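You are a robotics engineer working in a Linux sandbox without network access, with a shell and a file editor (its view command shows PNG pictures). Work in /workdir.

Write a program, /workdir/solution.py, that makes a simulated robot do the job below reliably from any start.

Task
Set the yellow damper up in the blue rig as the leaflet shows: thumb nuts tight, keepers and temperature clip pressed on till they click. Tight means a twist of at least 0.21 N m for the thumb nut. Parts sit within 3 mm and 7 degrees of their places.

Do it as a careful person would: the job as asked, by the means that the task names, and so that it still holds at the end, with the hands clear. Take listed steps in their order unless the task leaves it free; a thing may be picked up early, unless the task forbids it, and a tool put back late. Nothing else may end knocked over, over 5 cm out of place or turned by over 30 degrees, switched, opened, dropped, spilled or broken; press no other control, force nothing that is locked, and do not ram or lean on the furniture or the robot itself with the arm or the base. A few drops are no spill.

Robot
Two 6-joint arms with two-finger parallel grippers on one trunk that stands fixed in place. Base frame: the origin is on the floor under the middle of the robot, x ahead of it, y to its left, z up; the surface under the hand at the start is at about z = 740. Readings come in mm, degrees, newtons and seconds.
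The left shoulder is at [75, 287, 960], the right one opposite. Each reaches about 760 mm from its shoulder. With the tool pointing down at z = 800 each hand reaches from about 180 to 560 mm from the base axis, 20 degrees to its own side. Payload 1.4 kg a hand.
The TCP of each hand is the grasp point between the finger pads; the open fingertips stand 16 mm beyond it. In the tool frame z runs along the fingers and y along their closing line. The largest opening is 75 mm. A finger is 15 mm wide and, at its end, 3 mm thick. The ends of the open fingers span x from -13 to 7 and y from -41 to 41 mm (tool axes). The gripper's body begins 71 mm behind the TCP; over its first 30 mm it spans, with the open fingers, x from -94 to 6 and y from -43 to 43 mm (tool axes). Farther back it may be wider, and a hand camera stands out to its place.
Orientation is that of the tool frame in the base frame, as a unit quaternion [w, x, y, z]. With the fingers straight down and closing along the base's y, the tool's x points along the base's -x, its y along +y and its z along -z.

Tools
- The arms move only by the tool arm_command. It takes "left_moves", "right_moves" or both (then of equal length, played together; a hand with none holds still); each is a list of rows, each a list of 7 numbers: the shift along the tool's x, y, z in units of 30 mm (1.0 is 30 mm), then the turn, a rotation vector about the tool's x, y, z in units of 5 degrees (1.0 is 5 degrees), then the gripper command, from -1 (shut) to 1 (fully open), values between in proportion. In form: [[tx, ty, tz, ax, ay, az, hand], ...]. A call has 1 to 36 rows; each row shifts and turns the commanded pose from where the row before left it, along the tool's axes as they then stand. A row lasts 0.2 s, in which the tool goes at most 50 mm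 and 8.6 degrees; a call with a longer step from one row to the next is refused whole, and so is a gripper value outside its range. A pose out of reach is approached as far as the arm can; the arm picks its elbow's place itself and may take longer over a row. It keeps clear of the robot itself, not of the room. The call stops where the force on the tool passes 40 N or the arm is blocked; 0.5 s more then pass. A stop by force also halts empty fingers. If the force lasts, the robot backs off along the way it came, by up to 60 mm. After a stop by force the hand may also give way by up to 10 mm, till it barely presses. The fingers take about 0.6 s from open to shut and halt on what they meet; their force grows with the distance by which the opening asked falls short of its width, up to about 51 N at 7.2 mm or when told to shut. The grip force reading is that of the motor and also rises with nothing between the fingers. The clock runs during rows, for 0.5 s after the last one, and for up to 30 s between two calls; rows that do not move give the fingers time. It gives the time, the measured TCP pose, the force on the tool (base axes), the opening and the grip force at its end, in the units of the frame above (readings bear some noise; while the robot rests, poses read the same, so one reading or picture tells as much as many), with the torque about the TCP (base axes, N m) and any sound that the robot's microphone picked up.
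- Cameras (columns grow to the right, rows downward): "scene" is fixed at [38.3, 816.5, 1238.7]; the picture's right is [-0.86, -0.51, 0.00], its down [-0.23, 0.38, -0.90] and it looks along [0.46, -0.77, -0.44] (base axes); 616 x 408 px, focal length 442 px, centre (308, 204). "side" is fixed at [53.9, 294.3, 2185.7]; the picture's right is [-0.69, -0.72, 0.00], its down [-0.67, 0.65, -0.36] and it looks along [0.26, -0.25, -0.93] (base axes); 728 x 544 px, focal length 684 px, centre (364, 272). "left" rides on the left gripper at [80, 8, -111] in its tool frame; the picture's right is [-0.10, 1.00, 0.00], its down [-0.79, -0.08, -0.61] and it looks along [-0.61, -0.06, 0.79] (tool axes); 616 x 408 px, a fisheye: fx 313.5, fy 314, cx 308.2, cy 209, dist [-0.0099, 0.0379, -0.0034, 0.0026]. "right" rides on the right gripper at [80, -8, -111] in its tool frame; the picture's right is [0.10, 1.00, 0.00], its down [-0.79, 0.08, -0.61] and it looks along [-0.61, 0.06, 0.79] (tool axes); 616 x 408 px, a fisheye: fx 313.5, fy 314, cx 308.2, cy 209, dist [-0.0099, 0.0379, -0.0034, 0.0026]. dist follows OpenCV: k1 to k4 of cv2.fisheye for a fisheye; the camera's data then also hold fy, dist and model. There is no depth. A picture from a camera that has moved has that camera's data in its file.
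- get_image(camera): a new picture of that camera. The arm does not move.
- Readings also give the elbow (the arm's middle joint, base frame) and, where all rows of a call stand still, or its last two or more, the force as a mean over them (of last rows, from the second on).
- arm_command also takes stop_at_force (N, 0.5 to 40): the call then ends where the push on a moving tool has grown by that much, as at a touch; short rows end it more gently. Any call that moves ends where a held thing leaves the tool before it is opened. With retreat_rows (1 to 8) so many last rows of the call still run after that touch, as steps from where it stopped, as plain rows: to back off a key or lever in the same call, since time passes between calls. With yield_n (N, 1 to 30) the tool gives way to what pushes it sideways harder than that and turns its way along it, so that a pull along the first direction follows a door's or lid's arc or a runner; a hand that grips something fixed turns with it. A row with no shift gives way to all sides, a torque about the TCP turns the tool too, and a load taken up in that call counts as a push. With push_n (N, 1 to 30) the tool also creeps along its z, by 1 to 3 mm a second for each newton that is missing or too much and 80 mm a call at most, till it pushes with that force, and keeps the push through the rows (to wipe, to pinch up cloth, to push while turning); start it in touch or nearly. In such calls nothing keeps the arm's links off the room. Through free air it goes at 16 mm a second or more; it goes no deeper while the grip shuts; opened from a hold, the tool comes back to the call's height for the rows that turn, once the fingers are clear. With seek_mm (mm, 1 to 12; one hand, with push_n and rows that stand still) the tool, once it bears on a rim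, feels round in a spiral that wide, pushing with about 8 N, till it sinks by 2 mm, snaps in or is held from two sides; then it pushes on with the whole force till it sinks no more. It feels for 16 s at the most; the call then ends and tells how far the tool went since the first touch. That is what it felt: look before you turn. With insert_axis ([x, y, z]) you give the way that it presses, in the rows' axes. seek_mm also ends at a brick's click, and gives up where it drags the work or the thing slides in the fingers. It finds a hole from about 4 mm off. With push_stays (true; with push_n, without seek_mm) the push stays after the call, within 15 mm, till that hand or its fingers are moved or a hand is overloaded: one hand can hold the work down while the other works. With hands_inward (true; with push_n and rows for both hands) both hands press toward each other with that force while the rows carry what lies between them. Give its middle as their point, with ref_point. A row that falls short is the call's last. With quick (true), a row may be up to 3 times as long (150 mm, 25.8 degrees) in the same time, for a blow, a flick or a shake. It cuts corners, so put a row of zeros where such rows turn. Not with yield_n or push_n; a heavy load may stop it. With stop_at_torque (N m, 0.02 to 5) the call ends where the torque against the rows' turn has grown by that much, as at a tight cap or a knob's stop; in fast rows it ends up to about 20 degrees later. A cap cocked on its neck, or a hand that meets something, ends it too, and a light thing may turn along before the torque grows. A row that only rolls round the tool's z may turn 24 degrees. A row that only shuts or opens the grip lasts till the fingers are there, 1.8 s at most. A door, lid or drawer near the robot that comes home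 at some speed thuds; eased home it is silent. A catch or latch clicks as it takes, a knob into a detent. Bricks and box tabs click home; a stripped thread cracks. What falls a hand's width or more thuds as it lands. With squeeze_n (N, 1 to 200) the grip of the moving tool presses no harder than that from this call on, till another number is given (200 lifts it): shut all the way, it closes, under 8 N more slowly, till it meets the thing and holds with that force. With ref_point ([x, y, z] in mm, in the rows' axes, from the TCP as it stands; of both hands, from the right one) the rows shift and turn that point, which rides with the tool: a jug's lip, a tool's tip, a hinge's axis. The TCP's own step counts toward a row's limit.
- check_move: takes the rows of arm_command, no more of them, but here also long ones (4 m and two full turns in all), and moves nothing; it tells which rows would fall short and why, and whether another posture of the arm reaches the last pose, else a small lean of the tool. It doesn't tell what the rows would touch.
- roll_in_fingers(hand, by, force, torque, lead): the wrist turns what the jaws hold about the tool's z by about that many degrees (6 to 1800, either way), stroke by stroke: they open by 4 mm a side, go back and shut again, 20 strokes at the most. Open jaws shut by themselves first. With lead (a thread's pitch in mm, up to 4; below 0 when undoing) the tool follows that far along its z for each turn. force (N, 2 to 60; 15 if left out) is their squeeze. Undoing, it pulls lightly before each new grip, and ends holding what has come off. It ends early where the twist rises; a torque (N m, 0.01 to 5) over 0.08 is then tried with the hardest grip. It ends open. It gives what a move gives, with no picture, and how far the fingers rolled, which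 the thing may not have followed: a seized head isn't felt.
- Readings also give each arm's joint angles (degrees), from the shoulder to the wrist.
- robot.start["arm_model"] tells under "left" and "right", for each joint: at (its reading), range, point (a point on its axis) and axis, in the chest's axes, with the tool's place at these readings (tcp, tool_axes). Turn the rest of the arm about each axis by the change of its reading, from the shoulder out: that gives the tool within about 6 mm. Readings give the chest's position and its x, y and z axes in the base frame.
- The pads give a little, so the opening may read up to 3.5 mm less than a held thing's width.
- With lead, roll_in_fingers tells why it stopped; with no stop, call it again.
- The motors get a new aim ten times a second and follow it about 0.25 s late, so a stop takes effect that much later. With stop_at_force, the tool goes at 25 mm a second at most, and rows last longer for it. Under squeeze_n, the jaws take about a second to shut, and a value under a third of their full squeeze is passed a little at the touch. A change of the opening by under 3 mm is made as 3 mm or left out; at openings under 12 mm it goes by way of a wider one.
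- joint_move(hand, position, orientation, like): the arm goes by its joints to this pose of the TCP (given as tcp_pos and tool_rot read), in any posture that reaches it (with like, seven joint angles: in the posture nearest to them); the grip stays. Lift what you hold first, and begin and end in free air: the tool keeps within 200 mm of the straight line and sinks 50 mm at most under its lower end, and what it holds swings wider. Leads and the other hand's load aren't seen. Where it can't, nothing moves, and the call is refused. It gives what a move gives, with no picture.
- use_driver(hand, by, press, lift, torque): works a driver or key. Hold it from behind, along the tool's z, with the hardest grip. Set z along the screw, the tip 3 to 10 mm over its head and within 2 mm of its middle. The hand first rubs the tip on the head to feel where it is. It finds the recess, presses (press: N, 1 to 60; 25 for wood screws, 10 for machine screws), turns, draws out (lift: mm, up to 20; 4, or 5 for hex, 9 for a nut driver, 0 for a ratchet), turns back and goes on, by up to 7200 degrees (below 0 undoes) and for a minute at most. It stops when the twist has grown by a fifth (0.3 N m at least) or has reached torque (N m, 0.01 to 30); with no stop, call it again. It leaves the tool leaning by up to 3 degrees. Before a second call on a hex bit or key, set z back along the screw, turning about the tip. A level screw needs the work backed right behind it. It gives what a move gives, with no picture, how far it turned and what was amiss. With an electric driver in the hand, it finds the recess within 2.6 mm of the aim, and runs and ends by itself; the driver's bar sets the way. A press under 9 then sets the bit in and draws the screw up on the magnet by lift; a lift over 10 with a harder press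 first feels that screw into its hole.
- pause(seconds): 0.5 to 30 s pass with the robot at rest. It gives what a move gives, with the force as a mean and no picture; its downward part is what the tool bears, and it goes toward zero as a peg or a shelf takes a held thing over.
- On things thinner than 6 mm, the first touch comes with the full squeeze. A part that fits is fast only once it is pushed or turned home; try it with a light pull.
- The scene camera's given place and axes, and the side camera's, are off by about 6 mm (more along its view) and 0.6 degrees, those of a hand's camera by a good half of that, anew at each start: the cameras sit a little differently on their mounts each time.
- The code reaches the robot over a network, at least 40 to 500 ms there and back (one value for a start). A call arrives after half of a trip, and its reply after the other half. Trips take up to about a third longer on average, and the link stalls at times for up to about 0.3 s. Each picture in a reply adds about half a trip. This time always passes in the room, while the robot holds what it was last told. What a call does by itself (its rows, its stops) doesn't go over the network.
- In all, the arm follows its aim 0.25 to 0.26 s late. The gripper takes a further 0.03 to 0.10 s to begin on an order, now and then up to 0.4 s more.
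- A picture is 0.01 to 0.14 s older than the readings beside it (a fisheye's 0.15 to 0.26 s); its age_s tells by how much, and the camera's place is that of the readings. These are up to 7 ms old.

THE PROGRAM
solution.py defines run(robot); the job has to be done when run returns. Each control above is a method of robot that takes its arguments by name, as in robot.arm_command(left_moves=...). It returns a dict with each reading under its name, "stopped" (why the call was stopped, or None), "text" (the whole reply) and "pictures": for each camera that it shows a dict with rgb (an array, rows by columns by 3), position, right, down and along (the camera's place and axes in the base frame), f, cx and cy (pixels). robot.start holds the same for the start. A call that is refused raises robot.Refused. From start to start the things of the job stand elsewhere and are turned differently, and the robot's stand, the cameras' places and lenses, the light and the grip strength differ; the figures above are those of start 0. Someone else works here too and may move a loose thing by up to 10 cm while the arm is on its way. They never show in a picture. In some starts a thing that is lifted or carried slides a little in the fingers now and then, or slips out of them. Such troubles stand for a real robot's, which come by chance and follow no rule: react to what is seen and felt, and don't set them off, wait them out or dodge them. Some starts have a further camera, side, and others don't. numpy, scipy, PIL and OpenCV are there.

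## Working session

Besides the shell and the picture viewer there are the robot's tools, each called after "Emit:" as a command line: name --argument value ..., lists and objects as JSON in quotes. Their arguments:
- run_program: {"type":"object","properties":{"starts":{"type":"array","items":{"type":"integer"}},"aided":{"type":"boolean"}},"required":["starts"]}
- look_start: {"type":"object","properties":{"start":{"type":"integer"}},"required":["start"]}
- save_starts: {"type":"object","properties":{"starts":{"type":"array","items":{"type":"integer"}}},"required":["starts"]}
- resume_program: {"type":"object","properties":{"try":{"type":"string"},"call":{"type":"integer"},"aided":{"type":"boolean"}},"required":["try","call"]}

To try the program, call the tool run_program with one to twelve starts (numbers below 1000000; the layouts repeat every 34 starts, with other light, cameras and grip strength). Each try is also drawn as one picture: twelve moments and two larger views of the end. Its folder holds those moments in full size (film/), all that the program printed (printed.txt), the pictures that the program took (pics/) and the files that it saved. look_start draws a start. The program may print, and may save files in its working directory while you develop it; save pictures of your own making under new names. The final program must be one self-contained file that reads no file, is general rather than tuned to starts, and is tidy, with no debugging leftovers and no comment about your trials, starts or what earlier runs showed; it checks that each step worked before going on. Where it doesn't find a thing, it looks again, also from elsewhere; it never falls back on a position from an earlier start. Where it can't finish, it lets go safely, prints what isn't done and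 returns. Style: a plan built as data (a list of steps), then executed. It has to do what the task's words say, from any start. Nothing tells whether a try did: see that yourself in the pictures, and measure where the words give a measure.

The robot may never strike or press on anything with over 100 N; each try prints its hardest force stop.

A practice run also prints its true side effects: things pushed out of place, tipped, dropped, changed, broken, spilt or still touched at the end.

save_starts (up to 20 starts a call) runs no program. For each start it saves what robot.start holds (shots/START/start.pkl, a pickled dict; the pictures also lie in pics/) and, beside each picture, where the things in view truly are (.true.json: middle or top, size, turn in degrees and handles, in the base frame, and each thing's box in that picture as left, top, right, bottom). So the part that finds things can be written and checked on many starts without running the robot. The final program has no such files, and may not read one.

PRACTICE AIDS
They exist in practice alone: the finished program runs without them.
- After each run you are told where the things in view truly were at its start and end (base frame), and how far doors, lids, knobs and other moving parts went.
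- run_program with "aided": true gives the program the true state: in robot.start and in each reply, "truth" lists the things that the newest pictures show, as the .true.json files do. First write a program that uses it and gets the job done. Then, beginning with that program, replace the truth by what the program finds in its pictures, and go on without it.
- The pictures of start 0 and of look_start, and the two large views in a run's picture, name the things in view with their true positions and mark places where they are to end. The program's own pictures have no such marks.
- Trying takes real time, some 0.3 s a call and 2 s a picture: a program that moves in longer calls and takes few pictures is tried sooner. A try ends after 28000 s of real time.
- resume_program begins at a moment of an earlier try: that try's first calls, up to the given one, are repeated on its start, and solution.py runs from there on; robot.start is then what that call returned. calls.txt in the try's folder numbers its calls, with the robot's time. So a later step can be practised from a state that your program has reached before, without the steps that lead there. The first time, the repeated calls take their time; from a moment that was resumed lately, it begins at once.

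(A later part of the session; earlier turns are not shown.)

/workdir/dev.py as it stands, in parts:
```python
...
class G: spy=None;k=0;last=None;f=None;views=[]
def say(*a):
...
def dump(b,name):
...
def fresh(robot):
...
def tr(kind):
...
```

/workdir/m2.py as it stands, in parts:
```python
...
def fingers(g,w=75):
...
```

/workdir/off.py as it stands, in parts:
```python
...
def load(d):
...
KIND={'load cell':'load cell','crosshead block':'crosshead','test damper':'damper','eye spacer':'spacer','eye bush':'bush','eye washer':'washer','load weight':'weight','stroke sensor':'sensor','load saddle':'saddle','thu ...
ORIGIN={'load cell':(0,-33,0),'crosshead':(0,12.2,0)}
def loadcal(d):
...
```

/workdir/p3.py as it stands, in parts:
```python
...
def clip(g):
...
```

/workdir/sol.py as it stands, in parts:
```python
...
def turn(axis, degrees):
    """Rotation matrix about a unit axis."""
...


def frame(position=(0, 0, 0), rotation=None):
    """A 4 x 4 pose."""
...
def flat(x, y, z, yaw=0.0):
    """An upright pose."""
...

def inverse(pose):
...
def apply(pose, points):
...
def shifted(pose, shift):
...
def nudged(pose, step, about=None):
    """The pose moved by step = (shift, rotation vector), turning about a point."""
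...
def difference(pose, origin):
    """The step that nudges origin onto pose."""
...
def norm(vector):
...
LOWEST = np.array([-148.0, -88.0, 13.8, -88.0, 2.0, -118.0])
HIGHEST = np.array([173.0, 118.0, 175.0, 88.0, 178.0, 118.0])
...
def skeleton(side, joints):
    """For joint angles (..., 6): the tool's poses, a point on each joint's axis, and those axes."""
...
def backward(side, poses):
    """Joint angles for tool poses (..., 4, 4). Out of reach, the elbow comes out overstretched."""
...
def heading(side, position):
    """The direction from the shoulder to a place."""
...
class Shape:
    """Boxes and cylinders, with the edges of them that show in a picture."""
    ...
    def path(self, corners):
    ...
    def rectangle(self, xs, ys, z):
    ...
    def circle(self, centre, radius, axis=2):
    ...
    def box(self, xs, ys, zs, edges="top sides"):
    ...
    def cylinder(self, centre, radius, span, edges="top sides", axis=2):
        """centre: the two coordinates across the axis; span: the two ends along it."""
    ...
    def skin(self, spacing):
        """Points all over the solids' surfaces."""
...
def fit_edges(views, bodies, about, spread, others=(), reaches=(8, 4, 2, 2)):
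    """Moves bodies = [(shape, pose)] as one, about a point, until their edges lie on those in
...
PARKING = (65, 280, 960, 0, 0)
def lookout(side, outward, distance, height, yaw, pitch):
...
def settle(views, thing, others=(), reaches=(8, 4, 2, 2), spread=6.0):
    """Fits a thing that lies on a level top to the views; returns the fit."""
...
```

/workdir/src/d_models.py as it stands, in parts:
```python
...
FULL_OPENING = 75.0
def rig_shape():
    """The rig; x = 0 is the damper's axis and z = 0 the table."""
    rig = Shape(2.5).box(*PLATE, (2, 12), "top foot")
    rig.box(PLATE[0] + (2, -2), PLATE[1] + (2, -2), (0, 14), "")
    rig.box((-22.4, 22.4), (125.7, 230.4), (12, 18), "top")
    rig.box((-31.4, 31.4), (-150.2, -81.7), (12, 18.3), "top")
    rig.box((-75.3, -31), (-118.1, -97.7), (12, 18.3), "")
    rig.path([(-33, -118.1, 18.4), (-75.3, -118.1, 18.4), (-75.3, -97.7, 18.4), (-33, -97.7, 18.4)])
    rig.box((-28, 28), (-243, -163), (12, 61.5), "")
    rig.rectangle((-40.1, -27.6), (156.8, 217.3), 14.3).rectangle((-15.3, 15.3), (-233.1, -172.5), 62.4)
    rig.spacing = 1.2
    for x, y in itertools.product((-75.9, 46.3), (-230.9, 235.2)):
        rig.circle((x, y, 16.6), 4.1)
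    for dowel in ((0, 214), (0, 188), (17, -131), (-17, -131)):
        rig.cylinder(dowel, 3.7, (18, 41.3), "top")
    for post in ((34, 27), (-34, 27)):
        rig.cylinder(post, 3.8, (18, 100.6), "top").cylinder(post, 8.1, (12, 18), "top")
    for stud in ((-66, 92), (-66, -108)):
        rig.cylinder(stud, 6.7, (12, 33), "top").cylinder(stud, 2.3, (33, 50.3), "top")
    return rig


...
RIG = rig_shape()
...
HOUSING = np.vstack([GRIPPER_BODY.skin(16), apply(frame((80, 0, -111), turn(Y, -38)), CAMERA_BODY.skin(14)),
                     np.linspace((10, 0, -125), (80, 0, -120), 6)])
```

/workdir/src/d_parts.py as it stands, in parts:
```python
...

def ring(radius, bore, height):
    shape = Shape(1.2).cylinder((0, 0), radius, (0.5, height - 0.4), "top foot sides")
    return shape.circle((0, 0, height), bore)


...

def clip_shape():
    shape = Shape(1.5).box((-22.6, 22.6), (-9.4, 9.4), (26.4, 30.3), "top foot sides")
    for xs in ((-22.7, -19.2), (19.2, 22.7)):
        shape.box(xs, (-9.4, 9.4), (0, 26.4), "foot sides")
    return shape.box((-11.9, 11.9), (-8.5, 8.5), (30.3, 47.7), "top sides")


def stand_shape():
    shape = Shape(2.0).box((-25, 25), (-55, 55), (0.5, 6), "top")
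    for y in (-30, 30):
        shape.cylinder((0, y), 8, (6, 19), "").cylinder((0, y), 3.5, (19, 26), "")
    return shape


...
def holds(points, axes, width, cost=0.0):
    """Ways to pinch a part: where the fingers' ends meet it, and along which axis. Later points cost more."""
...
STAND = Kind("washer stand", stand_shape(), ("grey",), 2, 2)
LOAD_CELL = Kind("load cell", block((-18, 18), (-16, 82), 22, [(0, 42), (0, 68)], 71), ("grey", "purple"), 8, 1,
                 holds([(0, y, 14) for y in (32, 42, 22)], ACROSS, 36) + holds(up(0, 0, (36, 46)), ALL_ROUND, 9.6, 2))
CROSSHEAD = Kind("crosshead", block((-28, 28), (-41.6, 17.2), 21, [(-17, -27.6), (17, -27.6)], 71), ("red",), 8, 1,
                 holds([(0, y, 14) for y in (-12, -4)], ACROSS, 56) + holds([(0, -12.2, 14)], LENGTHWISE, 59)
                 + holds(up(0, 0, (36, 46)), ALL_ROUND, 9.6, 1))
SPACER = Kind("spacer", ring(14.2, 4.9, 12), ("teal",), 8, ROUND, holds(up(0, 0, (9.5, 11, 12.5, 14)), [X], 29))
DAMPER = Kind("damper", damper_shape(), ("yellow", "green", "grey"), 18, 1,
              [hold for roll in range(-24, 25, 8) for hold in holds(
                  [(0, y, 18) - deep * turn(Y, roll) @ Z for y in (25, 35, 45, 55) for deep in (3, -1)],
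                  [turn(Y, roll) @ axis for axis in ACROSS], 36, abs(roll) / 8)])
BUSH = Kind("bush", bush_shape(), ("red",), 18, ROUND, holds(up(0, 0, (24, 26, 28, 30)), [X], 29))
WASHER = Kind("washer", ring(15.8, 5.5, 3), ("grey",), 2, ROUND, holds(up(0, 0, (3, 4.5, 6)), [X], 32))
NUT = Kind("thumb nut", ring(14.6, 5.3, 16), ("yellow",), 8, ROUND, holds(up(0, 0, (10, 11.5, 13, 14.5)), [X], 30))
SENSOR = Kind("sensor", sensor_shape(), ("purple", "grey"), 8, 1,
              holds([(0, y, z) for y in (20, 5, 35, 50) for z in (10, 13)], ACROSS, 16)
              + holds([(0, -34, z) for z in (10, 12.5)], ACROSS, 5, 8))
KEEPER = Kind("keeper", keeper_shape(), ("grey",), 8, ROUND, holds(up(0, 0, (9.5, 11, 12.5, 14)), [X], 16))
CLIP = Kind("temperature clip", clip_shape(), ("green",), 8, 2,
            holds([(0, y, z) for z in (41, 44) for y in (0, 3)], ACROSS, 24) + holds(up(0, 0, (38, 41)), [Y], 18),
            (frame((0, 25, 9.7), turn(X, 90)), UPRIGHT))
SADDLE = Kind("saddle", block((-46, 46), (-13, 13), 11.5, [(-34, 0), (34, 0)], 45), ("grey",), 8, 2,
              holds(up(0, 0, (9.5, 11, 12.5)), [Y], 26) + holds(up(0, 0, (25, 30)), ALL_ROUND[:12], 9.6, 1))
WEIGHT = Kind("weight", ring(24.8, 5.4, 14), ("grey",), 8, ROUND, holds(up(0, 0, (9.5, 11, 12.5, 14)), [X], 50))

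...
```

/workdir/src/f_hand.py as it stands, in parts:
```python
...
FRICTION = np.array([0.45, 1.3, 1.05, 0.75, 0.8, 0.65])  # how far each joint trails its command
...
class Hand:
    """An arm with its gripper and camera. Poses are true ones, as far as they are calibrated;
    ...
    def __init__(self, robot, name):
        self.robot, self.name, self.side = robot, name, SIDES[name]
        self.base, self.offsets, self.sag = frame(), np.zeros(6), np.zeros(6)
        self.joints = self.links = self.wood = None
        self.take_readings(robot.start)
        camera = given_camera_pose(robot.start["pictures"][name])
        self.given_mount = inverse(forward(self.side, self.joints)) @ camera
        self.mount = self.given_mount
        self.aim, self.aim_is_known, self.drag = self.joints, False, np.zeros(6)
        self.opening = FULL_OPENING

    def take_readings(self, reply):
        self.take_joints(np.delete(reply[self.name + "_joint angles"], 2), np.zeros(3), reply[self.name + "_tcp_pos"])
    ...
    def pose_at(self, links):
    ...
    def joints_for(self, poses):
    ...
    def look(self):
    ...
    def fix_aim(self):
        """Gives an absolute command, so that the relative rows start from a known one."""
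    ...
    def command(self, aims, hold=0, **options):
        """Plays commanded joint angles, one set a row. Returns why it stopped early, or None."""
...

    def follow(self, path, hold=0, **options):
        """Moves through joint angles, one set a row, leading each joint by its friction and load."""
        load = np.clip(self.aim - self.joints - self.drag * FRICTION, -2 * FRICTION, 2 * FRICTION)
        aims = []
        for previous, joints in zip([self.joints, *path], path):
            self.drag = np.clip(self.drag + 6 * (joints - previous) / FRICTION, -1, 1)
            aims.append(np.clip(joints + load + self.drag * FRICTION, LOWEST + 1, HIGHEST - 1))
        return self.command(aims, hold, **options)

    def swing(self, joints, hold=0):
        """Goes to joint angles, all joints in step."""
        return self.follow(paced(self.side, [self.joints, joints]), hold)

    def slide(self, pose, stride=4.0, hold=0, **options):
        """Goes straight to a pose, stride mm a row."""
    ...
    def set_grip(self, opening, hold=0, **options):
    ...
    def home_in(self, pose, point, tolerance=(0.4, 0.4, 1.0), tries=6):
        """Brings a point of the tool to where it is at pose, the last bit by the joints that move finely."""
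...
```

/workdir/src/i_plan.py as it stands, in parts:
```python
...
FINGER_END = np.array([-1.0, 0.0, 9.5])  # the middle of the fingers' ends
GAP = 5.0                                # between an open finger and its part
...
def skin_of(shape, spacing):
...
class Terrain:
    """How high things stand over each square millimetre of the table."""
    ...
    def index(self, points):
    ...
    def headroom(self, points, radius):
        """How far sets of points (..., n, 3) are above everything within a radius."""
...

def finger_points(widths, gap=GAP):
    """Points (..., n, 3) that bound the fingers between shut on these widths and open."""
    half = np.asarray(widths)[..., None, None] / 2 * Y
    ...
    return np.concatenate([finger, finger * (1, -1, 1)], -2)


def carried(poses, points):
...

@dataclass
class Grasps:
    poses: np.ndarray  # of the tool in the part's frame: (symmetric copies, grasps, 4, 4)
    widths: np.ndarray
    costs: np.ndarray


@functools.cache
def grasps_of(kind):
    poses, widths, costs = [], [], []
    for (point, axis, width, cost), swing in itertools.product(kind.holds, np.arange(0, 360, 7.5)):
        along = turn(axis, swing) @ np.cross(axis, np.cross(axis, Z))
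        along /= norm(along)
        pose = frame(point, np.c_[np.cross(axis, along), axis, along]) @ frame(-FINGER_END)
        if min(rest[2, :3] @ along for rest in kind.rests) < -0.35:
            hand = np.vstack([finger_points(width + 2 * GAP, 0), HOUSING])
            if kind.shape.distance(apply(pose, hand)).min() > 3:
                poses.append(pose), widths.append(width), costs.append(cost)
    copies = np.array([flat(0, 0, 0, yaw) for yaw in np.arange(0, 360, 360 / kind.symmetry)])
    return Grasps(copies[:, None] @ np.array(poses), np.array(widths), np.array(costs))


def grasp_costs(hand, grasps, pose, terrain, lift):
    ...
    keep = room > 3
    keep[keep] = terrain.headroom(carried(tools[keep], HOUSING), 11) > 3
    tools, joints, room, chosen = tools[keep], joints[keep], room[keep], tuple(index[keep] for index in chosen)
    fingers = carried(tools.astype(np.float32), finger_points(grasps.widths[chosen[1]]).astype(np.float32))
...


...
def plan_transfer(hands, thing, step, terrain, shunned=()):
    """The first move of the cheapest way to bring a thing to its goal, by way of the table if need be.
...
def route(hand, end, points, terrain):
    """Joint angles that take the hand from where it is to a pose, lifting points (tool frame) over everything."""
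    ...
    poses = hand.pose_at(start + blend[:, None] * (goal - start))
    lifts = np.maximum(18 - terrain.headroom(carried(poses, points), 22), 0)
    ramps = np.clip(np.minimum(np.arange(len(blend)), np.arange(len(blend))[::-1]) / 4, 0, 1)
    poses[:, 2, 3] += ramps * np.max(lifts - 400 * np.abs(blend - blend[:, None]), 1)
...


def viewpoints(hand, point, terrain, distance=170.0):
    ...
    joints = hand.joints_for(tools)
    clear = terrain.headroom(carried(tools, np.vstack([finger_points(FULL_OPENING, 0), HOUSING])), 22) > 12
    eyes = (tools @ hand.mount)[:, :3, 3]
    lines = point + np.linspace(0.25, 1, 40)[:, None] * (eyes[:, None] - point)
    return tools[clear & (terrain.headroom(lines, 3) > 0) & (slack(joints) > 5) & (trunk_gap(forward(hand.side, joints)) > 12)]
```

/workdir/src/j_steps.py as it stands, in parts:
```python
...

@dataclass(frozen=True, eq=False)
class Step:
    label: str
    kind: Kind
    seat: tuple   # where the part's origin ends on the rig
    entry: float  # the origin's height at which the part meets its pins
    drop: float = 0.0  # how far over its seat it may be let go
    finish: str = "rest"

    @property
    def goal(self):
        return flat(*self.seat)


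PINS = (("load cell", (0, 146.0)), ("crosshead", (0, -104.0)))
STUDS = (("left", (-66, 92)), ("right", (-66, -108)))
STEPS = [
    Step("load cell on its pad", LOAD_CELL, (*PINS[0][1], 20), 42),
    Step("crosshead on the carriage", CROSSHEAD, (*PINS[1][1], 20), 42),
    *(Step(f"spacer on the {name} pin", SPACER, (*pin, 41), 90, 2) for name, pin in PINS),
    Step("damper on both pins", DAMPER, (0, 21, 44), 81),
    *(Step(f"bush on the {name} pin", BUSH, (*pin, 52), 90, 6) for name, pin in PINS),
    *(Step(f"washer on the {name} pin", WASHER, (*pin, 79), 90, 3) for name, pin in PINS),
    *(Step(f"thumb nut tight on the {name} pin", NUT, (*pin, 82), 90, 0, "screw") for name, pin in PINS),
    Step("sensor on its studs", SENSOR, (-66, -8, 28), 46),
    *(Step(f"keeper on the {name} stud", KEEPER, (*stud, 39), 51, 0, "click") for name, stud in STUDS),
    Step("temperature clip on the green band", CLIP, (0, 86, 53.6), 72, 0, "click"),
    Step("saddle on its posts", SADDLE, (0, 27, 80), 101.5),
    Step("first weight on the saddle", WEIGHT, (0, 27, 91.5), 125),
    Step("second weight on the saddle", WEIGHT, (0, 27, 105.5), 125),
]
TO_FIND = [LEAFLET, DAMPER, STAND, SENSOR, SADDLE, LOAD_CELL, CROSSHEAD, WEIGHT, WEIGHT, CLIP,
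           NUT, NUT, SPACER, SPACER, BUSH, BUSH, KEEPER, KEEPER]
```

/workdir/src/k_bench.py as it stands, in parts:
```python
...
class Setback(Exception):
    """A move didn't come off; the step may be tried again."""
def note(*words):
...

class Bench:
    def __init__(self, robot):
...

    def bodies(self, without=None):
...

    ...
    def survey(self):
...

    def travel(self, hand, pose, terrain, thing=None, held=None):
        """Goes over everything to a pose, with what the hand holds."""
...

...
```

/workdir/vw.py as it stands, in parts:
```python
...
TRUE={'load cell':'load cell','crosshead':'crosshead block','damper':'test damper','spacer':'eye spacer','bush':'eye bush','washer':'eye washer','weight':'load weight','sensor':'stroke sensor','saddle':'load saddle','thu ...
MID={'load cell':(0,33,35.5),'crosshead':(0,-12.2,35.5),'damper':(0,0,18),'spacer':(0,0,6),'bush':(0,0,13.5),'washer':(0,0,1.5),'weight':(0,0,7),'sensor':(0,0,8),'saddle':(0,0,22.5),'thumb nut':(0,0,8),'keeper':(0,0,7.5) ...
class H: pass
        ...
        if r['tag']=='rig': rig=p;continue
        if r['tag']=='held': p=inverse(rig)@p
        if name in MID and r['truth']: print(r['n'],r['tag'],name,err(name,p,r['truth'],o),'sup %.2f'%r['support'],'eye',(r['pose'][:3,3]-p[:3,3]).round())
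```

View /workdir/v/a.png

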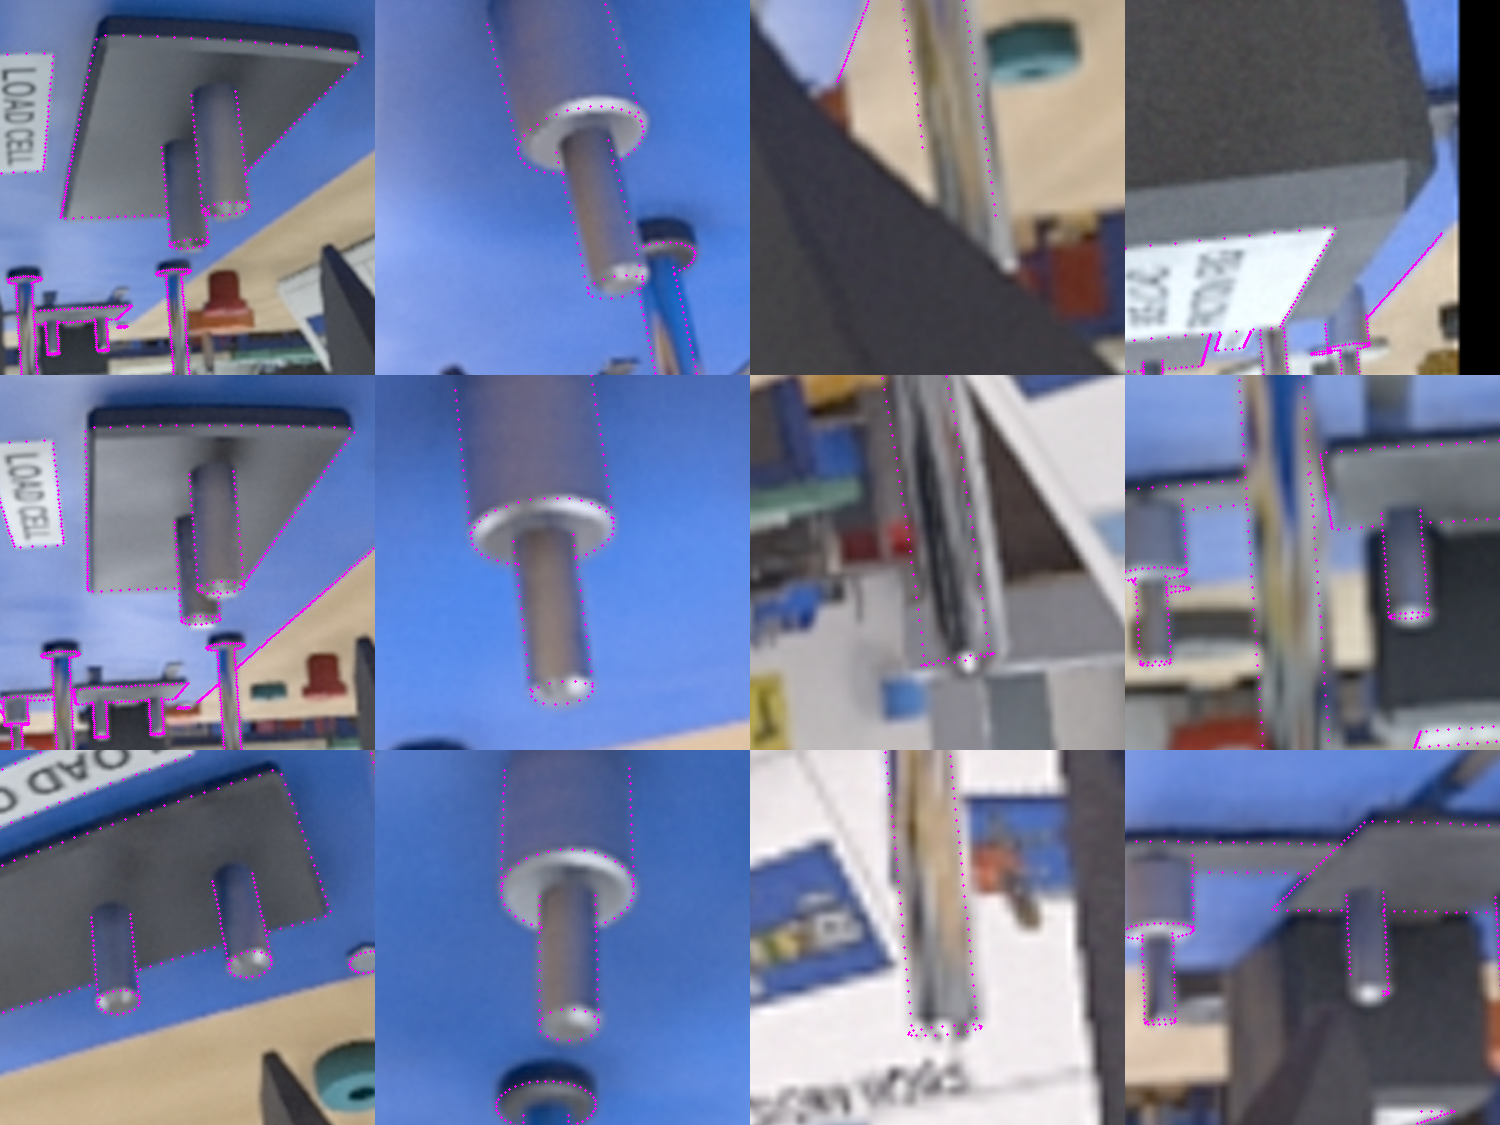

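```bash
cd /workdir && cat > ed.py <<'E'
def sub(f,a,b):
    f='/workdir/src/'+f if '/' not in f else f
    s=open(f).read();assert s.count(a)>=1,(f,a);open(f,'w').write(s.replace(a,b))
def between(f,a,b,new):
    f='/workdir/src/'+f
    s=open(f).read();i=s.index(a);j=s.index(b,i) if b else len(s);open(f,'w').write(s[:i]+new+s[j:])
E
python - <<'E'
from ed import *
between('d_parts.py','def ring(','def clip_shape','''def ring(radius, bore, height, bevel, foot=0.6):
    shape = Shape(1.2).cylinder((0, 0), radius, (foot, height - 0.1), "foot sides")
    return shape.circle((0, 0, height), radius - bevel).circle((0, 0, height), bore)


def block(xs, ys, height, holes, pin_top):
    """A block with dowel holes and an upright pin at the origin."""
    shape = Shape(1.5).box(xs, ys, (0.2, height), "top foot sides")
    for hole in holes:
        shape.circle((*hole, height), 4.2)
    return shape.cylinder((0, 0), 4.9, (height, pin_top - 0.2), "sides").circle((0, 0, pin_top), 3.8)


def bush_shape():
    return ring(14.2, 5.1, 27.2, 0.35, 20).cylinder((0, 0), 10.35, (2, 20), "foot sides")


def keeper_shape():
    return Shape(1.0).cylinder((0, 0), 7.8, (0.5, 13), "foot sides").cylinder((0, 0), 5.9, (13, 14.7), "top")


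def damper_shape():
    shape = Shape(1.5)
    for y in (-125, 125):
        shape.cylinder((0, y), 16.8, (8.6, 27.2), "top foot sides").circle((0, y, 28), 11.8)
    shape.spacing = 2.5
    shape.cylinder((0, 18), 18, (-16.7, 104.9), "top foot sides", 1).cylinder((0, 18), 5.3, (-108, -16.7), "sides", 1)
    return shape.circle((0, 54.6, 18), 18, 1).circle((0, 75.7, 18), 18, 1)


def sensor_shape():
    shape = Shape(1.2)
    for y in (-100, 100):
        shape.cylinder((0, y), 7.3, (5, 11.3), "top").circle((0, y, 11.3), 3.9)
    shape.spacing = 2.0
    shape.box((-8, 8), (-23, 85), (1.7, 14.2), "top foot sides").rectangle((-4.7, 4.7), (-0.2, 60.2), 15.9)
    return shape.cylinder((0, 8), 2.5, (-93, -23), "", 1)


''')
between('d_parts.py','def clip_shape','def stand_shape','''def clip_shape():
    shape = Shape(1.5).box((-22.7, 22.7), (-9.4, 9.4), (25.9, 30), "top foot sides")
    for xs in ((-22.7, -19), (19, 22.7)):
        shape.box(xs, (-9.4, 9.4), (0, 25.9), "foot sides")
    return shape.box((-11.9, 11.9), (-8.3, 8.3), (30, 47.4), "top sides")


''')
sub('d_parts.py','block((-18, 18), (-16, 82), 22, [(0, 42), (0, 68)], 71)','block((-18, 18), (-18, 80), 20, [(0, 41), (0, 67)], 71)')
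sub('d_parts.py','block((-28, 28), (-41.6, 17.2), 21, [(-17, -27.6), (17, -27.6)], 71)','block((-28, 28), (-42, 17), 20, [(-17, -28), (17, -28)], 71)')
sub('d_parts.py','(0, -12.2, 14)','(0, -12.5, 14)')
sub('d_parts.py','ring(14.2, 4.9, 12)','ring(14.65, 5.1, 12, 0.6)')
sub('d_parts.py','ring(15.8, 5.5, 3)','ring(15.7, 5.6, 3.1, 0)')
sub('d_parts.py','ring(14.6, 5.3, 16)','ring(14.8, 6, 15.7, 0.9, 2)')
sub('d_parts.py','ring(24.8, 5.4, 14)','ring(24.8, 5.4, 13.2, 0)')
sub('d_parts.py','(-13, 13), 11.5,','(-13, 13), 11.7,')
sub('d_models.py','(-22.4, 22.4), (125.7, 230.4), (12, 18)','(-22.2, 22.2), (126.2, 230.4), (12, 18.4)')
sub('d_models.py','rig.cylinder(dowel, 3.7, (18, 41.3), "top")','rig.cylinder(dowel, 3.9, (20, 41.6))')
sub('d_models.py','rig.cylinder(stud, 6.7, (12, 33), "top").cylinder(stud, 2.3, (33, 50.3), "top")','rig.cylinder(stud, 6.9, (12, 33), "top").cylinder(stud, 2.9, (33, 50.3))')
sub('d_models.py','''np.linspace((10, 0, -125), (80, 0, -120), 6)])''','''np.linspace((10, 0, -125), (80, 0, -120), 6),
                     Shape().cylinder((-44, 0), 36, (-200, -110), "").skin(24)])''')
sub('i_plan.py','''def finger_points(''','''def arm_room(hand, joints, terrain):
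    """How far the wrist and forearm stay from everything on the table."""
    elbow, cuff, wrist = np.moveaxis(apply(hand.base, skeleton(hand.side, joints + hand.offsets)[1][..., 2:5, :]), -2, 0)
    spine = np.stack([wrist, cuff, 0.7 * cuff + 0.3 * elbow, 0.4 * cuff + 0.6 * elbow], -2)
    return terrain.headroom(spine, 50) - 50


def finger_points(''')
sub('i_plan.py','''    keep[keep] = terrain.headroom(carried(tools[keep], HOUSING), 11) > 3
''','''    keep[keep] = (terrain.headroom(carried(tools[keep], HOUSING), 11) > 3) & (arm_room(hand, joints[keep], terrain) > 5)
''')
sub('i_plan.py','''HOUSING])), 22) > 12
''','''HOUSING])), 22) > 12
    clear &= arm_room(hand, joints, terrain) > 15
''')
sub('i_plan.py','''    lifts = np.maximum(18 - terrain.headroom(carried(poses, points), 22), 0)
''','''    rooms = np.minimum(terrain.headroom(carried(poses, points), 22), arm_room(hand, hand.joints_for(poses), terrain))
    lifts = np.maximum(18 - rooms, 0)
''')
sub('f_hand.py','''        self.opening = FULL_OPENING

''','''        self.load, self.touching = np.zeros(6), False
        self.opening = FULL_OPENING

''')
between('f_hand.py','    def follow(','    def swing','''    def follow(self, path, hold=0, touching=False, **options):
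        """Moves through joint angles, one set a row, leading each joint by its friction and load.
        touching: the hand may end up bearing on something."""
        if not self.touching:
            self.load = np.clip(self.aim - self.joints - self.drag * FRICTION, -2 * FRICTION, 2 * FRICTION)
        self.touching, aims = touching, []
        for previous, joints in zip([self.joints, *path], path):
            self.drag = np.clip(self.drag + 6 * (joints - previous) / FRICTION, -1, 1)
            aims.append(np.clip(joints + self.load + self.drag * FRICTION, LOWEST + 1, HIGHEST - 1))
        return self.command(aims, hold, **options)

''')
between('j_steps.py','@dataclass','TO_FIND','''@dataclass(frozen=True, eq=False)
class Step:
    label: str
    kind: Kind
    seat: tuple        # where the part's origin ends on the rig
    entry: float       # the origin's height at which the part meets its pins
    base: Kind = None  # the part that carries it, if the rig itself doesn't
    drop: float = 0.0  # how far over its seat it may be let go
    finish: str = "rest"

    @property
    def goal(self):
        return flat(*self.seat)


PINS = ((LOAD_CELL, (0, 147)), (CROSSHEAD, (0, -103)))
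STUDS = (("left", (-66, 92)), ("right", (-66, -108)))
STEPS = [
    Step("load cell on its pad", LOAD_CELL, (0, 147, 20), 42),
    Step("crosshead on the carriage", CROSSHEAD, (0, -103, 20), 42),
    *(Step(f"spacer on the {base.name} pin", SPACER, (*pin, 40), 91, base, 2) for base, pin in PINS),
    Step("damper on both pins", DAMPER, (0, 22, 44), 83),
    *(Step(f"bush in the eye on the {base.name} pin", BUSH, (*pin, 52.3), 91, base, 6) for base, pin in PINS),
    *(Step(f"washer on the {base.name} pin", WASHER, (*pin, 79.3), 91, base, 3) for base, pin in PINS),
    *(Step(f"thumb nut tight on the {base.name} pin", NUT, (*pin, 82.3), 91, base, 0, "screw") for base, pin in PINS),
    Step("sensor on its studs", SENSOR, (-66, -8, 28), 45.5),
    *(Step(f"keeper on the {name} stud", KEEPER, (*stud, 39), 50.5, None, 0, "click") for name, stud in STUDS),
    Step("temperature clip on the green band", CLIP, (0, 87, 54), 72, DAMPER, 0, "click"),
    Step("saddle on its posts", SADDLE, (0, 27, 80), 101.5),
    Step("first weight on the saddle", WEIGHT, (0, 27, 92), 125, SADDLE),
    Step("second weight on the saddle", WEIGHT, (0, 27, 106), 125, SADDLE),
]
''')
between('k_bench.py','    def travel(',None,'''    def travel(self, hand, pose, grip=None):
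        """Goes over everything to a pose, with what the hand holds."""
        if self.working not in (None, hand):
            other, self.working = self.working, None
            self.travel(other, other.pose_at(backward(other.side, lookout(other.side, *PARKING))))
        self.working = hand
        points = [finger_points(hand.opening, 0), HOUSING]
        if grip:
            points.append(apply(grip.held, skin_of(grip.thing.kind.shape, 8.0)))
        hand.fix_aim()
        if hand.follow(route(hand, pose, np.vstack(points), Terrain(self.bodies(grip and grip.thing))), 1):
            raise Setback("the arm was stopped on its way")

    def pick(self, thing, transfer):
        hand = transfer.hand
        hand.opening = min(transfer.width + 2 * GAP, FULL_OPENING)
        self.travel(hand, shifted(thing.pose @ transfer.grasp, 30 * Z))
        view = hand.look()
        fit = settle([view], thing, self.bodies(thing), (14, 8, 4, 2, 2), 4)
        note("pick look", view, [thing.body], fit)
        if fit.support < 0.3:
            raise Setback("it isn't where it was")
        tool = thing.pose @ transfer.grasp
        for lift, tolerance in ((14, (1.2, 1.2, 4)), (0, (1.2, 1.2, 1.3))):
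            hand.slide(shifted(tool, lift * Z))
            hand.home_in(shifted(tool, lift * Z), FINGER_END, tolerance)
        hand.set_grip(0)
        note("shut", hand.width, transfer.width, difference(hand.pose @ frame(FINGER_END), tool @ frame(FINGER_END)))
        if abs(hand.width + 1 - transfer.width) > 3.5:
            raise Setback("the fingers didn't shut on it")
        held = inverse(hand.pose) @ thing.pose
        held[1, 3] -= (held @ transfer.grasp @ frame(FINGER_END))[1, 3]
        grip = Grip(hand, thing, held, hand.width)
        hand.slide(shifted(hand.pose, 30 * Z), 6)
        return grip

    def sight_rig(self, view, about, hiding=()):
        """How the rig is seen to be shifted from where the arm's readings have it."""
        fit = fit_edges([view], [(RIG, frame())], about, (2, 2, 1.5, 0.3, 0.3, 0.3),
                        self.bodies()[1:] + list(hiding), (8, 4, 2, 2))
        note("rig", view, [(RIG, nudged(frame(), fit.step, about))], fit)
        return nudged(frame(), fit.step, about)

    def sight_held(self, view, grip):
        """Finds how the thing sits in the fingers."""
        tool, shape = grip.hand.pose, grip.thing.kind.shape
        about, axes = apply(tool, FINGER_END), np.kron(np.eye(2), tool[:3, :3]) * (1.2, 0.5, 1.2, 0.7, 2.0, 0.7)
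        fit = fit_edges([view], [(shape, tool @ grip.taken)], about, axes @ axes.T, reaches=(10, 5, 3, 2))
        grip.held = inverse(tool) @ nudged(tool @ grip.taken, fit.step, about)
        note("held", view, [(shape, grip.pose)], fit)

    def sight_goal(self, grip, step, target):
        """From one picture: where the held thing has to go, as the arm's readings have it."""
        view, held = grip.hand.look(), (grip.thing.kind.shape, grip.pose)
        grip.thing.pose = grip.pose
        self.sight_held(view, grip)
        rig = self.sight_rig(view, target[:3, 3])
        if step.base:
            base = next(thing for thing in self.placed if thing.kind is step.base)
            seat = next(other.goal for other in STEPS if other.kind is step.base)
            others = [(shape, rig @ pose) for shape, pose in self.bodies(base) if shape is not held[0] or norm(pose - held[1]).max() > 1] + [held]
            about = apply(rig, target[:3, 3])
            fit = fit_edges([view], [(base.kind.shape, rig @ base.pose)], about, (1, 0.6, 0, 0, 0, 1), others[1:], (4, 2, 2))
            base.pose = inverse(rig) @ nudged(rig @ base.pose, fit.step, about)
            note("base", view, [(base.kind.shape, rig @ base.pose)], fit)
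            target = shifted(target, (apply(base.pose @ inverse(seat), target[:3, 3]) - target[:3, 3]) * (1, 1, 0))
        return rig @ target

    def hover(self, grip, pose, tolerance):
        grip.hand.slide(grip.tool_for(pose))
        grip.hand.home_in(grip.tool_for(pose), grip.held[:3, 3], tolerance)

    def thread_on(self, grip, step, target):
        """Starts a held thing on its pins. Returns its goal, as the arm's readings have it."""
        hand, lift = grip.hand, step.entry - step.seat[2]
        self.travel(hand, grip.tool_for(shifted(target, (lift + 14) * Z)), grip)
        self.hover(grip, shifted(self.sight_goal(grip, step, target), (lift + 6) * Z), (1, 1, 3))
        for hop in HOPS:
            goal = self.sight_goal(grip, step, target)
            away = heading(hand.side, apply(inverse(hand.base), goal[:3, 3]))
            goal = shifted(goal, turn(Z, away) @ (*hop, 0))
            self.hover(grip, shifted(goal, (lift + 3.5) * Z), (0.6, 0.6, 2))
            before = difference(grip.pose, goal)
            hand.slide(grip.tool_for(shifted(goal, (lift - 9) * Z)), 2, 2, touching=True)
            note("probe", hop, before[:3] - lift * Z, difference(grip.pose, goal)[:3] - lift * Z, hand.force)
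            if grip.pose[2, 3] < goal[2, 3] + lift - 3:
                return shifted(goal, (grip.pose - goal)[:3, 3] * (1, 1, 0))
            hand.slide(grip.tool_for(shifted(goal, (lift + 7) * Z)))
        raise Setback("it wouldn't go on")

    def let_go(self, grip):
        hand = grip.hand
        hand.slide(hand.pose, touching=True)
        grip.thing.pose = grip.pose
        hand.set_grip(min(grip.width + 2 * GAP + 1, FULL_OPENING), 2)
        hand.slide(shifted(hand.pose, 30 * Z), 6)


''')
sub('k_bench.py','class Bench:','''@dataclass
class Grip:
    hand: Hand
    thing: Thing
    taken: np.ndarray  # the thing's pose in the tool frame when the fingers shut
    width: float

    def __post_init__(self):
        self.held = self.taken

    @property
    def pose(self):
        return self.hand.pose @ self.held

    def tool_for(self, pose):
        return pose @ inverse(self.held)


HOPS = [(0, 0), (-2.5, 0), (2.5, 0), (0, 2.5), (0, -2.5), (0, 0), (-5, 0), (5, 0)]  # outward, sideways


class Bench:''')
E
./build.sh
cat > ex.py <<'E'
from dev import *
def fetch(b,i):
    step=STEPS[i];hs=b.hands
    while True:
        th=max([t for t in b.loose if t.kind is step.kind],key=lambda t:t.pose[1,3])
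        T=plan_transfer(hs,th,step,Terrain(b.bodies(th)));h=T.hand;tl=th.pose@T.grasp
        say('==',step.label,h.name,T.cost,T.width,T.final,'pitch',-np.degrees(np.arcsin(tl[2,0])),'at',apply(T.grasp,FINGER_END))
        g=b.pick(th,T)
        if T.final: return g,T
        b.travel(h,g.tool_for(shifted(T.target,20*Z)),g)
        b.sight_held(h.look(),g);h.slide(g.tool_for(shifted(T.target,-2*Z)),4,1,touching=True)
        b.let_go(g);th.pose=T.target
def done(b,i,g,T):
    th=g.thing;h=g.hand;b.let_go(g)
    th.pose=T.target;b.loose.remove(th);b.placed.append(th)
    v=h.look();f=fit_edges([v],[th.body],th.pose[:3,3],(2,2,8,1,1,2),b.bodies(th));note('after',v,[(th.kind.shape,nudged(th.pose,f.step))],f,tr(th.kind))
    dump(b,'c%d'%(i+1))
def simple(b,i):
    g,T=fetch(b,i);goal=b.thread_on(g,STEPS[i],T.target);h=g.hand
    h.slide(g.tool_for(shifted(goal,-2*Z)),4,1,touching=True);say('down',difference(g.pose,goal),h.force)
    done(b,i,g,T)
_cmd=Hand.command
def cmd(s,aims,hold=0,**o):
    r=_cmd(s,aims,hold,**o)
    if not r and 'push_n' not in o:
        with open('rec.pkl','ab') as f: pickle.dump((G.spy.n,s.side,s.aim,s.joints,s.force,s.torque,s.drag),f)
    return r
Hand.command=cmd
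E
sed -i "s/^MID={'load cell':(0,33,35.5),'crosshead':(0,-12.2,35.5)/MID={'load cell':(0,31,35.5),'crosshead':(0,-12.5,35.5)/" vw.py; sed -i "s/if r\['tag'\]=='held'/if r['tag'] in('held','base')/" vw.py
sed -i "s/'load cell':(0,-33,0),'crosshead':(0,12.2,0)/'load cell':(0,-31,0),'crosshead':(0,12.5,0)/" off.py
cat > solution.py <<'E'
import sys; sys.path.insert(0,'/workdir')
from ex import *
def run(robot):
    b=fresh(robot);b.survey();dump(b,'c0')
    for i in range(9): simple(b,i)
E
```

```text
(no output)
```

Emit:
run_program --starts '[27,0]' --aided true

```text
start 27: the program crashed; ended at 150 s after 58 calls; force stops 0; side effects: none; picture: runs/018_start27/film.png
truly, at the start (base frame, mm): load cell middle [610.0, 401.0, 775.0], turned -112.0 degrees; crosshead block middle [503.0, -235.0, 775.0], turned 89.0 degrees; test damper middle [265.0, 98.0, 758.0], turned -85.0 degrees; eye spacer middle [592.0, 301.0, 746.0], turned -148.0 degrees; eye bush middle [282.0, 396.0, 753.0], turned 102.0 degrees; eye washer middle [395.0, 471.0, 760.0], turned -110.0 degrees; load weight middle [341.0, -400.0, 747.0], turned 61.0 degrees; eye spacer middle [581.0, -179.0, 746.0], turned -130.0 degrees; eye bush middle [585.0, -42.0, 753.0], turned -53.0 degrees; eye washer middle [374.0, 415.0, 760.0], turned -110.0 degrees; load weight middle [312.0, -95.0, 747.0], turned -164.0 degrees; stroke sensor middle [333.0, 66.0, 748.0], turned -98.0 degrees; load saddle middle [482.0, -385.0, 762.0], turned -127.0 degrees; thumb nut middle [298.0, 482.0, 748.0], turned -7.0 degrees; sensor keeper middle [327.0, 320.0, 747.0], turned -139.0 degrees; thumb nut middle [263.0, -177.0, 748.0], turned -69.0 degrees
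truly, at the end (base frame, mm): load cell middle [610.0, 401.0, 775.0], turned -112.0 degrees; crosshead block middle [503.0, -235.0, 775.0], turned 89.0 degrees; test damper middle [265.0, 98.0, 758.0], turned -85.0 degrees; eye spacer middle [592.0, 301.0, 746.0], turned -148.0 degrees; eye bush middle [282.0, 396.0, 753.0], turned 102.0 degrees; eye washer middle [395.0, 471.0, 760.0], turned -110.0 degrees; load weight middle [341.0, -400.0, 747.0], turned 61.0 degrees; eye spacer middle [581.0, -179.0, 746.0], turned -130.0 degrees; eye bush middle [585.0, -42.0, 753.0], turned -53.0 degrees; eye washer middle [374.0, 415.0, 760.0], turned -110.0 degrees; load weight middle [312.0, -95.0, 747.0], turned -164.0 degrees; stroke sensor middle [333.0, 66.0, 748.0], turned -98.0 degrees; load saddle middle [482.0, -385.0, 762.0], turned -127.0 degrees; thumb nut middle [298.0, 482.0, 748.0], turned -7.0 degrees; sensor keeper middle [327.0, 320.0, 747.0], turned -139.0 degrees; thumb nut middle [263.0, -177.0, 748.0], turned -69.0 degrees
Traceback (most recent call last):
  File "solution.py", line 5, in run
    for i in range(9): simple(b,i)
                       ~~~~~~^^^^^
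  File "/workdir/ex.py", line 19, in simple
    g,T=fetch(b,i);goal=b.thread_on(g,STEPS[i],T.target);h=g.hand
        ~~~~~^^^^^
  File "/workdir/ex.py", line 5, in fetch
    th=max([t for t in b.loose if t.kind is step.kind],key=lambda t:t.pose[1,3])
ValueError: max() iterable argument is empty

start 0: the program crashed; ended at 464 s after 271 calls; force stops 0; side effects: w rig bush0 is still touched; picture: runs/018_start0/film.png
truly, at the start (base frame, mm): load cell middle [594.0, 312.0, 775.0], turned -65.0 degrees; crosshead block middle [373.0, -368.0, 775.0], turned 142.0 degrees; test damper middle [298.0, -68.0, 758.0], turned -89.0 degrees; eye spacer middle [378.0, 448.0, 746.0], turned 140.0 degrees; eye bush middle [646.0, 138.0, 753.0], turned 30.0 degrees; eye washer middle [413.0, 335.0, 760.0], turned -57.0 degrees; load weight middle [560.0, -331.0, 747.0], turned 106.0 degrees; eye spacer middle [398.0, -213.0, 746.0], turned -94.0 degrees; eye bush middle [413.0, -89.0, 753.0], turned -24.0 degrees; eye washer middle [446.0, 285.0, 760.0], turned -57.0 degrees; load weight middle [468.0, -519.0, 747.0], turned 161.0 degrees; stroke sensor middle [350.0, -67.0, 748.0], turned -88.0 degrees; load saddle middle [723.0, -280.0, 762.0], turned 171.0 degrees; thumb nut middle [474.0, 434.0, 748.0], turned 126.0 degrees; sensor keeper middle [339.0, 119.0, 747.0], turned -66.0 degrees; thumb nut middle [629.0, -270.0, 748.0], turned 53.0 degrees
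truly, at the end (base frame, mm): load cell middle [516.0, 156.0, 795.0], turned -89.0 degrees; crosshead block middle [516.0, -138.0, 795.0], turned -91.0 degrees; test damper middle [521.0, -4.0, 802.0], turned -90.0 degrees; eye spacer middle [517.0, 125.0, 786.0], turned 81.0 degrees; eye bush middle [523.0, 118.0, 849.0], turned 0.0 degrees; eye washer middle [413.0, 335.0, 760.0], turned -57.0 degrees; load weight middle [560.0, -331.0, 747.0], turned 106.0 degrees; eye spacer middle [516.0, -125.0, 786.0], turned -94.0 degrees; eye bush middle [413.0, -89.0, 753.0], turned -24.0 degrees; eye washer middle [446.0, 285.0, 760.0], turned -57.0 degrees; load weight middle [468.0, -519.0, 747.0], turned 161.0 degrees; stroke sensor middle [350.0, -67.0, 748.0], turned -88.0 degrees; load saddle middle [723.0, -280.0, 762.0], turned 171.0 degrees; thumb nut middle [474.0, 434.0, 748.0], turned 126.0 degrees; sensor keeper middle [339.0, 119.0, 747.0], turned -66.0 degrees; thumb nut middle [629.0, -270.0, 748.0], turned 53.0 degrees
Traceback (most recent call last):
  File "solution.py", line 5, in run
    for i in range(9): simple(b,i)
                       ~~~~~~^^^^^
  File "/workdir/ex.py", line 19, in simple
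    g,T=fetch(b,i);goal=b.thread_on(g,STEPS[i],T.target);h=g.hand
                        ~~~~~~~~~~~^^^^^^^^^^^^^^^^^^^^^
  File "/workdir/sol.py", line 1432, in thread_on
    raise Setback("it wouldn't go on")
sol.Setback: it wouldn't go on
```

```bash
cd /workdir && grep  "==\|probe\|down\|shut" runs/018_start0/log.txt | cut -c1-130; python vw.py 018_start0 "(515.5,-22.5)" | cut -c1-100
```

```text
[58 132] == load cell on its pad left 5.77 9.60 True pitch 30.00 at [ 0.  0. 36.]
[71 169] shut 9.00 9.60 [-3.88  0.81 -1.08  0.24  0.86  0.26]
[85 186] probe (0, 0) [-0.75  0.46  0.95] [ 0.01  0.08 -7.39] [0.  0.  0.3]
[86 188] down [ 0.37 -0.96  1.08  0.32 -0.14 -0.03] [-0.2  1.1 -1. ]
[90 192] == crosshead on the carriage right 3.76 56.00 True pitch 15.00 at [  0. -12.  14.]
[99 212] shut 55.80 56.00 [-1.15  1.59 -1.89  0.4   0.21 -0.22]
[106 225] probe (0, 0) [-0.23  0.41  3.84] [-0.23 -0.5  -9.78] [ 0.8  0.4 -0.8]
[107 227] down [-0.38 -0.38 -0.01 -0.02  0.05  0.  ] [ 0.8 -0.3  2.3]
[111 231] == spacer on the load cell pin left 2.87 29 True pitch 22.50 at [ 0.  0. 11.]
[118 248] shut 28.80 29 [ 0.21  0.06 -0.34 -0.31 -0.24 -0.1 ]
[126 261] probe (0, 0) [-0.06 -0.1   2.59] [ 0.14  0.78 -6.54] [ 0.  -0.3  0.4]
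[127 264] down [ 0.7  -0.03  0.55  0.07 -0.02  0.4 ] [-1.5  0.   2.5]
[131 268] == spacer on the crosshead pin right 2.96 29 True pitch 22.50 at [ 0.  0. 11.]
[139 287] shut 28.50 29 [ 1.26  0.14  0.16  0.64 -0.29 -0.34]
[153 304] probe (0, 0) [-1.65 -0.99  4.19] [ 1.   -0.2  -0.39] [-1.7  0.3  3.2]
[159 311] probe (-2.5, 0) [ 0.39 -0.04  3.45] [ 2.3   1.08 -3.42] [ 0.4 -0.6  0.8]
[160 315] down [ 0.43  0.99  1.63  0.45 -0.46 -0.17] [-0.4 -0.4  1.6]
[164 319] == damper on both pins left 5.74 36 True pitch 30.00 at [ 0. 35. 15.]
[171 340] shut 35.50 36 [ 0.57 -0.6   0.21 -0.13 -0.11 -0.03]
[190 364] probe (0, 0) [-0.69 -0.26 -1.88] [ 1.71 -1.37 -4.45] [ 1.2 -0.1 -3.9]
[191 367] down [ 2.02 -0.8   5.86 -0.11 -0.51  0.12] [ 0.5 -0.6 -4.2]
[195 371] == bush in the eye on the load cell pin left 6.27 29 True pitch 37.50 at [ 0.  0. 28.]
[208 389] shut 28.00 29 [ 0.67 -0.08 -1.02 -0.58  0.1  -0.14]
[220 404] probe (0, 0) [-0.08 -0.16  2.14] [ 4.88 -2.14  2.02] [-1.5  0.6  5. ]
[226 412] probe (-2.5, 0) [-0.23  0.04  3.33] [ 1.7   0.72 -1.37] [-1.3  1.2  2.6]
[236 423] probe (2.5, 0) [-1.11  0.72  3.3 ] [ 0.89 -0.62  0.15] [-1.2  0.7  6.1]
[242 430] probe (0, 2.5) [-0.08  0.56  3.38] [ 3.73 -2.33 -0.46] [-0.9  0.2  3.3]
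[247 436] probe (0, -2.5) [0.1  0.13 3.74] [3.23 0.15 0.09] [-1.4  0.6  3.5]
[255 445] probe (0, 0) [-0.25 -0.31  2.39] [ 3.38 -0.92 -1.06] [-1.2  0.8  3.5]
[265 457] probe (-5, 0) [-0.41 -1.44  3.34] [ 2.94 -1.79 -0.46] [-3.  -0.3  3.6]
[270 463] probe (5, 0) [0.24 0.16 4.35] [ 2.21 -1.7  -0.08] [-0.7  2.   4.9]
60 pick look load cell [1.07 1.03 0.5  0.21 0.   0.  ] sup 0.59 eye [-127.   21.  127.]
74 held load cell [ 1.24  0.52  0.36 -0.08  0.39  0.  ] sup 0.69 eye [-106.   75.   97.]
77 held load cell [ 0.44  0.68 -0.    0.27  0.33  0.  ] sup 0.72 eye [-105.   74.   97.]
90 after load cell [0.5  0.25 1.7  0.23 0.09 0.  ] sup 0.69 eye [-95.  68. 131.]
93 pick look crosshead [ 2.46 -1.08  0.5   0.12  0.    0.  ] sup 0.68 eye [-107.   67.  140.]
102 held crosshead [-0.6  -0.77  1.34  0.09  0.52  0.  ] sup 0.77 eye [  12. -124.  110.]
104 held crosshead [-0.76 -1.86  0.6   0.02  0.23  0.  ] sup 0.78 eye [  12. -126.  109.]
111 after crosshead [ 2.37 -0.8   1.96 -0.26  0.13  0.  ] sup 0.85 eye [  10. -126.  140.]
114 pick look spacer [ 1.01  1.25  0.   -0.    0.    0.  ] sup 0.77 eye [-92. -78. 116.]
121 held spacer [-1.04  0.77 -1.74 -0.    0.41  0.  ] sup 0.81 eye [-108.   41.   88.]
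121 base load cell [ 0.67 -0.59  0.5   0.18  0.    0.  ] sup 0.68 eye [-111.   42.  173.]
124 held spacer [-0.49  0.12  1.07 -0.    0.11  1.  ] sup 0.76 eye [-109.   44.   85.]
124 base load cell [ 0.67 -0.53  0.5   0.16  0.    0.  ] sup 0.68 eye [-109.   44.  160.]
131 after spacer [-0.03  0.89  1.19 -0.    0.31  0.  ] sup 0.53 eye [-107.   41.  114.]
134 pick look spacer [ 1.37 -1.36 -0.    0.    0.    0.  ] sup 0.73 eye [-116.  -44.  119.]
142 held spacer [-0.94 -0.77  0.79  0.    0.93  1.  ] sup 0.71 eye [-114.  -40.   92.]
142 base crosshead [ 0.17 -0.23  0.5  -0.06  0.    0.  ] sup 0.79 eye [-118.  -41.  174.]
145 held spacer [-1.51 -1.37  0.73  0.    0.62  1.  ] sup 0.73 eye [-115.  -41.   91.]
145 base crosshead [ 0.09 -0.28  0.5  -0.11  0.    0.  ] sup 0.80 eye [-115.  -41.  165.]
155 held spacer [ 0.15 -0.39  1.66  0.    0.23  1.  ] sup 0.75 eye [-117.  -42.   88.]
155 base crosshead [-0.01 -0.08  0.5   0.23  0.    0.  ] sup 0.80 eye [-114.  -42.  168.]
164 after spacer [0.15 0.35 0.11 0.   0.46 0.  ] sup 0.61 eye [-115.  -41.  122.]
168 pick look damper [ 0.95 -1.28 -0.   -0.02  0.    0.  ] sup 0.63 eye [  8. 162. 105.]
174 held damper [ 2.35 -0.8   1.37 -0.39  1.8   2.  ] sup 0.61 eye [  8. 158.  79.]
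182 held damper [1.57 0.21 2.66 0.17 0.13 1.  ] sup 0.61 eye [ 13. 160.  76.]
195 after damper [-5.03  3.27  3.86  1.81  0.37  0.  ] sup 0.36 eye [ 31. 145. 129.]
197 pick look bush [-2.39  3.49  0.5  -0.    0.    0.  ] sup 0.47 eye [-108.   74.  106.]
211 held bush [-2.1   3.45 -0.68  0.    1.28  1.  ] sup 0.64 eye [-53. 121.  71.]
211 base load cell [ 0.34 -0.36  0.5  -0.16  0.    0.  ] sup 0.75 eye [-58. 123. 155.]
214 held bush [-1.57  4.92 -0.37 -0.    0.52  1.  ] sup 0.65 eye [-55. 122.  67.]
214 base load cell [ 0.5  -0.26  0.5  -0.08  0.    0.  ] sup 0.76 eye [-54. 122. 144.]
222 held bush [-0.39  2.44  3.36  0.    1.    2.  ] sup 0.67 eye [-57. 123.  63.]
222 base load cell [ 0.51 -0.28  0.5  -0.1   0.    0.  ] sup 0.74 eye [-50. 122. 144.]
228 held bush [ 0.82  3.16 -0.39  0.    0.05  1.  ] sup 0.66 eye [-57. 123.  68.]
228 base load cell [ 0.51 -0.23  0.5  -0.03  0.    0.  ] sup 0.73 eye [-57. 124. 146.]
238 held bush [2.07 3.39 1.47 0.   0.69 1.  ] sup 0.66 eye [-56. 122.  66.]
238 base load cell [ 0.42 -0.18  0.5  -0.08  0.    0.  ] sup 0.73 eye [-56. 122. 140.]
244 held bush [0.78 3.43 0.77 0.   0.15 1.  ] sup 0.66 eye [-55. 123.  67.]
244 base load cell [ 0.56 -0.14  0.5  -0.08  0.    0.  ] sup 0.76 eye [-52. 124. 144.]
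249 held bush [1.05 3.23 0.72 0.   0.59 1.  ] sup 0.67 eye [-57. 123.  66.]
249 base load cell [ 0.55 -0.36  0.5  -0.07  0.    0.  ] sup 0.76 eye [-54. 120. 145.]
257 held bush [-0.32  3.18  0.64 -0.    0.41  1.  ] sup 0.66 eye [-55. 123.  67.]
257 base load cell [ 0.55 -0.32  0.5  -0.    0.    0.  ] sup 0.75 eye [-52. 121. 146.]
267 held bush [0.68 3.8  1.07 0.   0.68 1.  ] sup 0.65 eye [-58. 122.  66.]
267 base load cell [ 0.56 -0.11  0.5   0.03  0.    0.  ] sup 0.73 eye [-57. 123. 145.]
```

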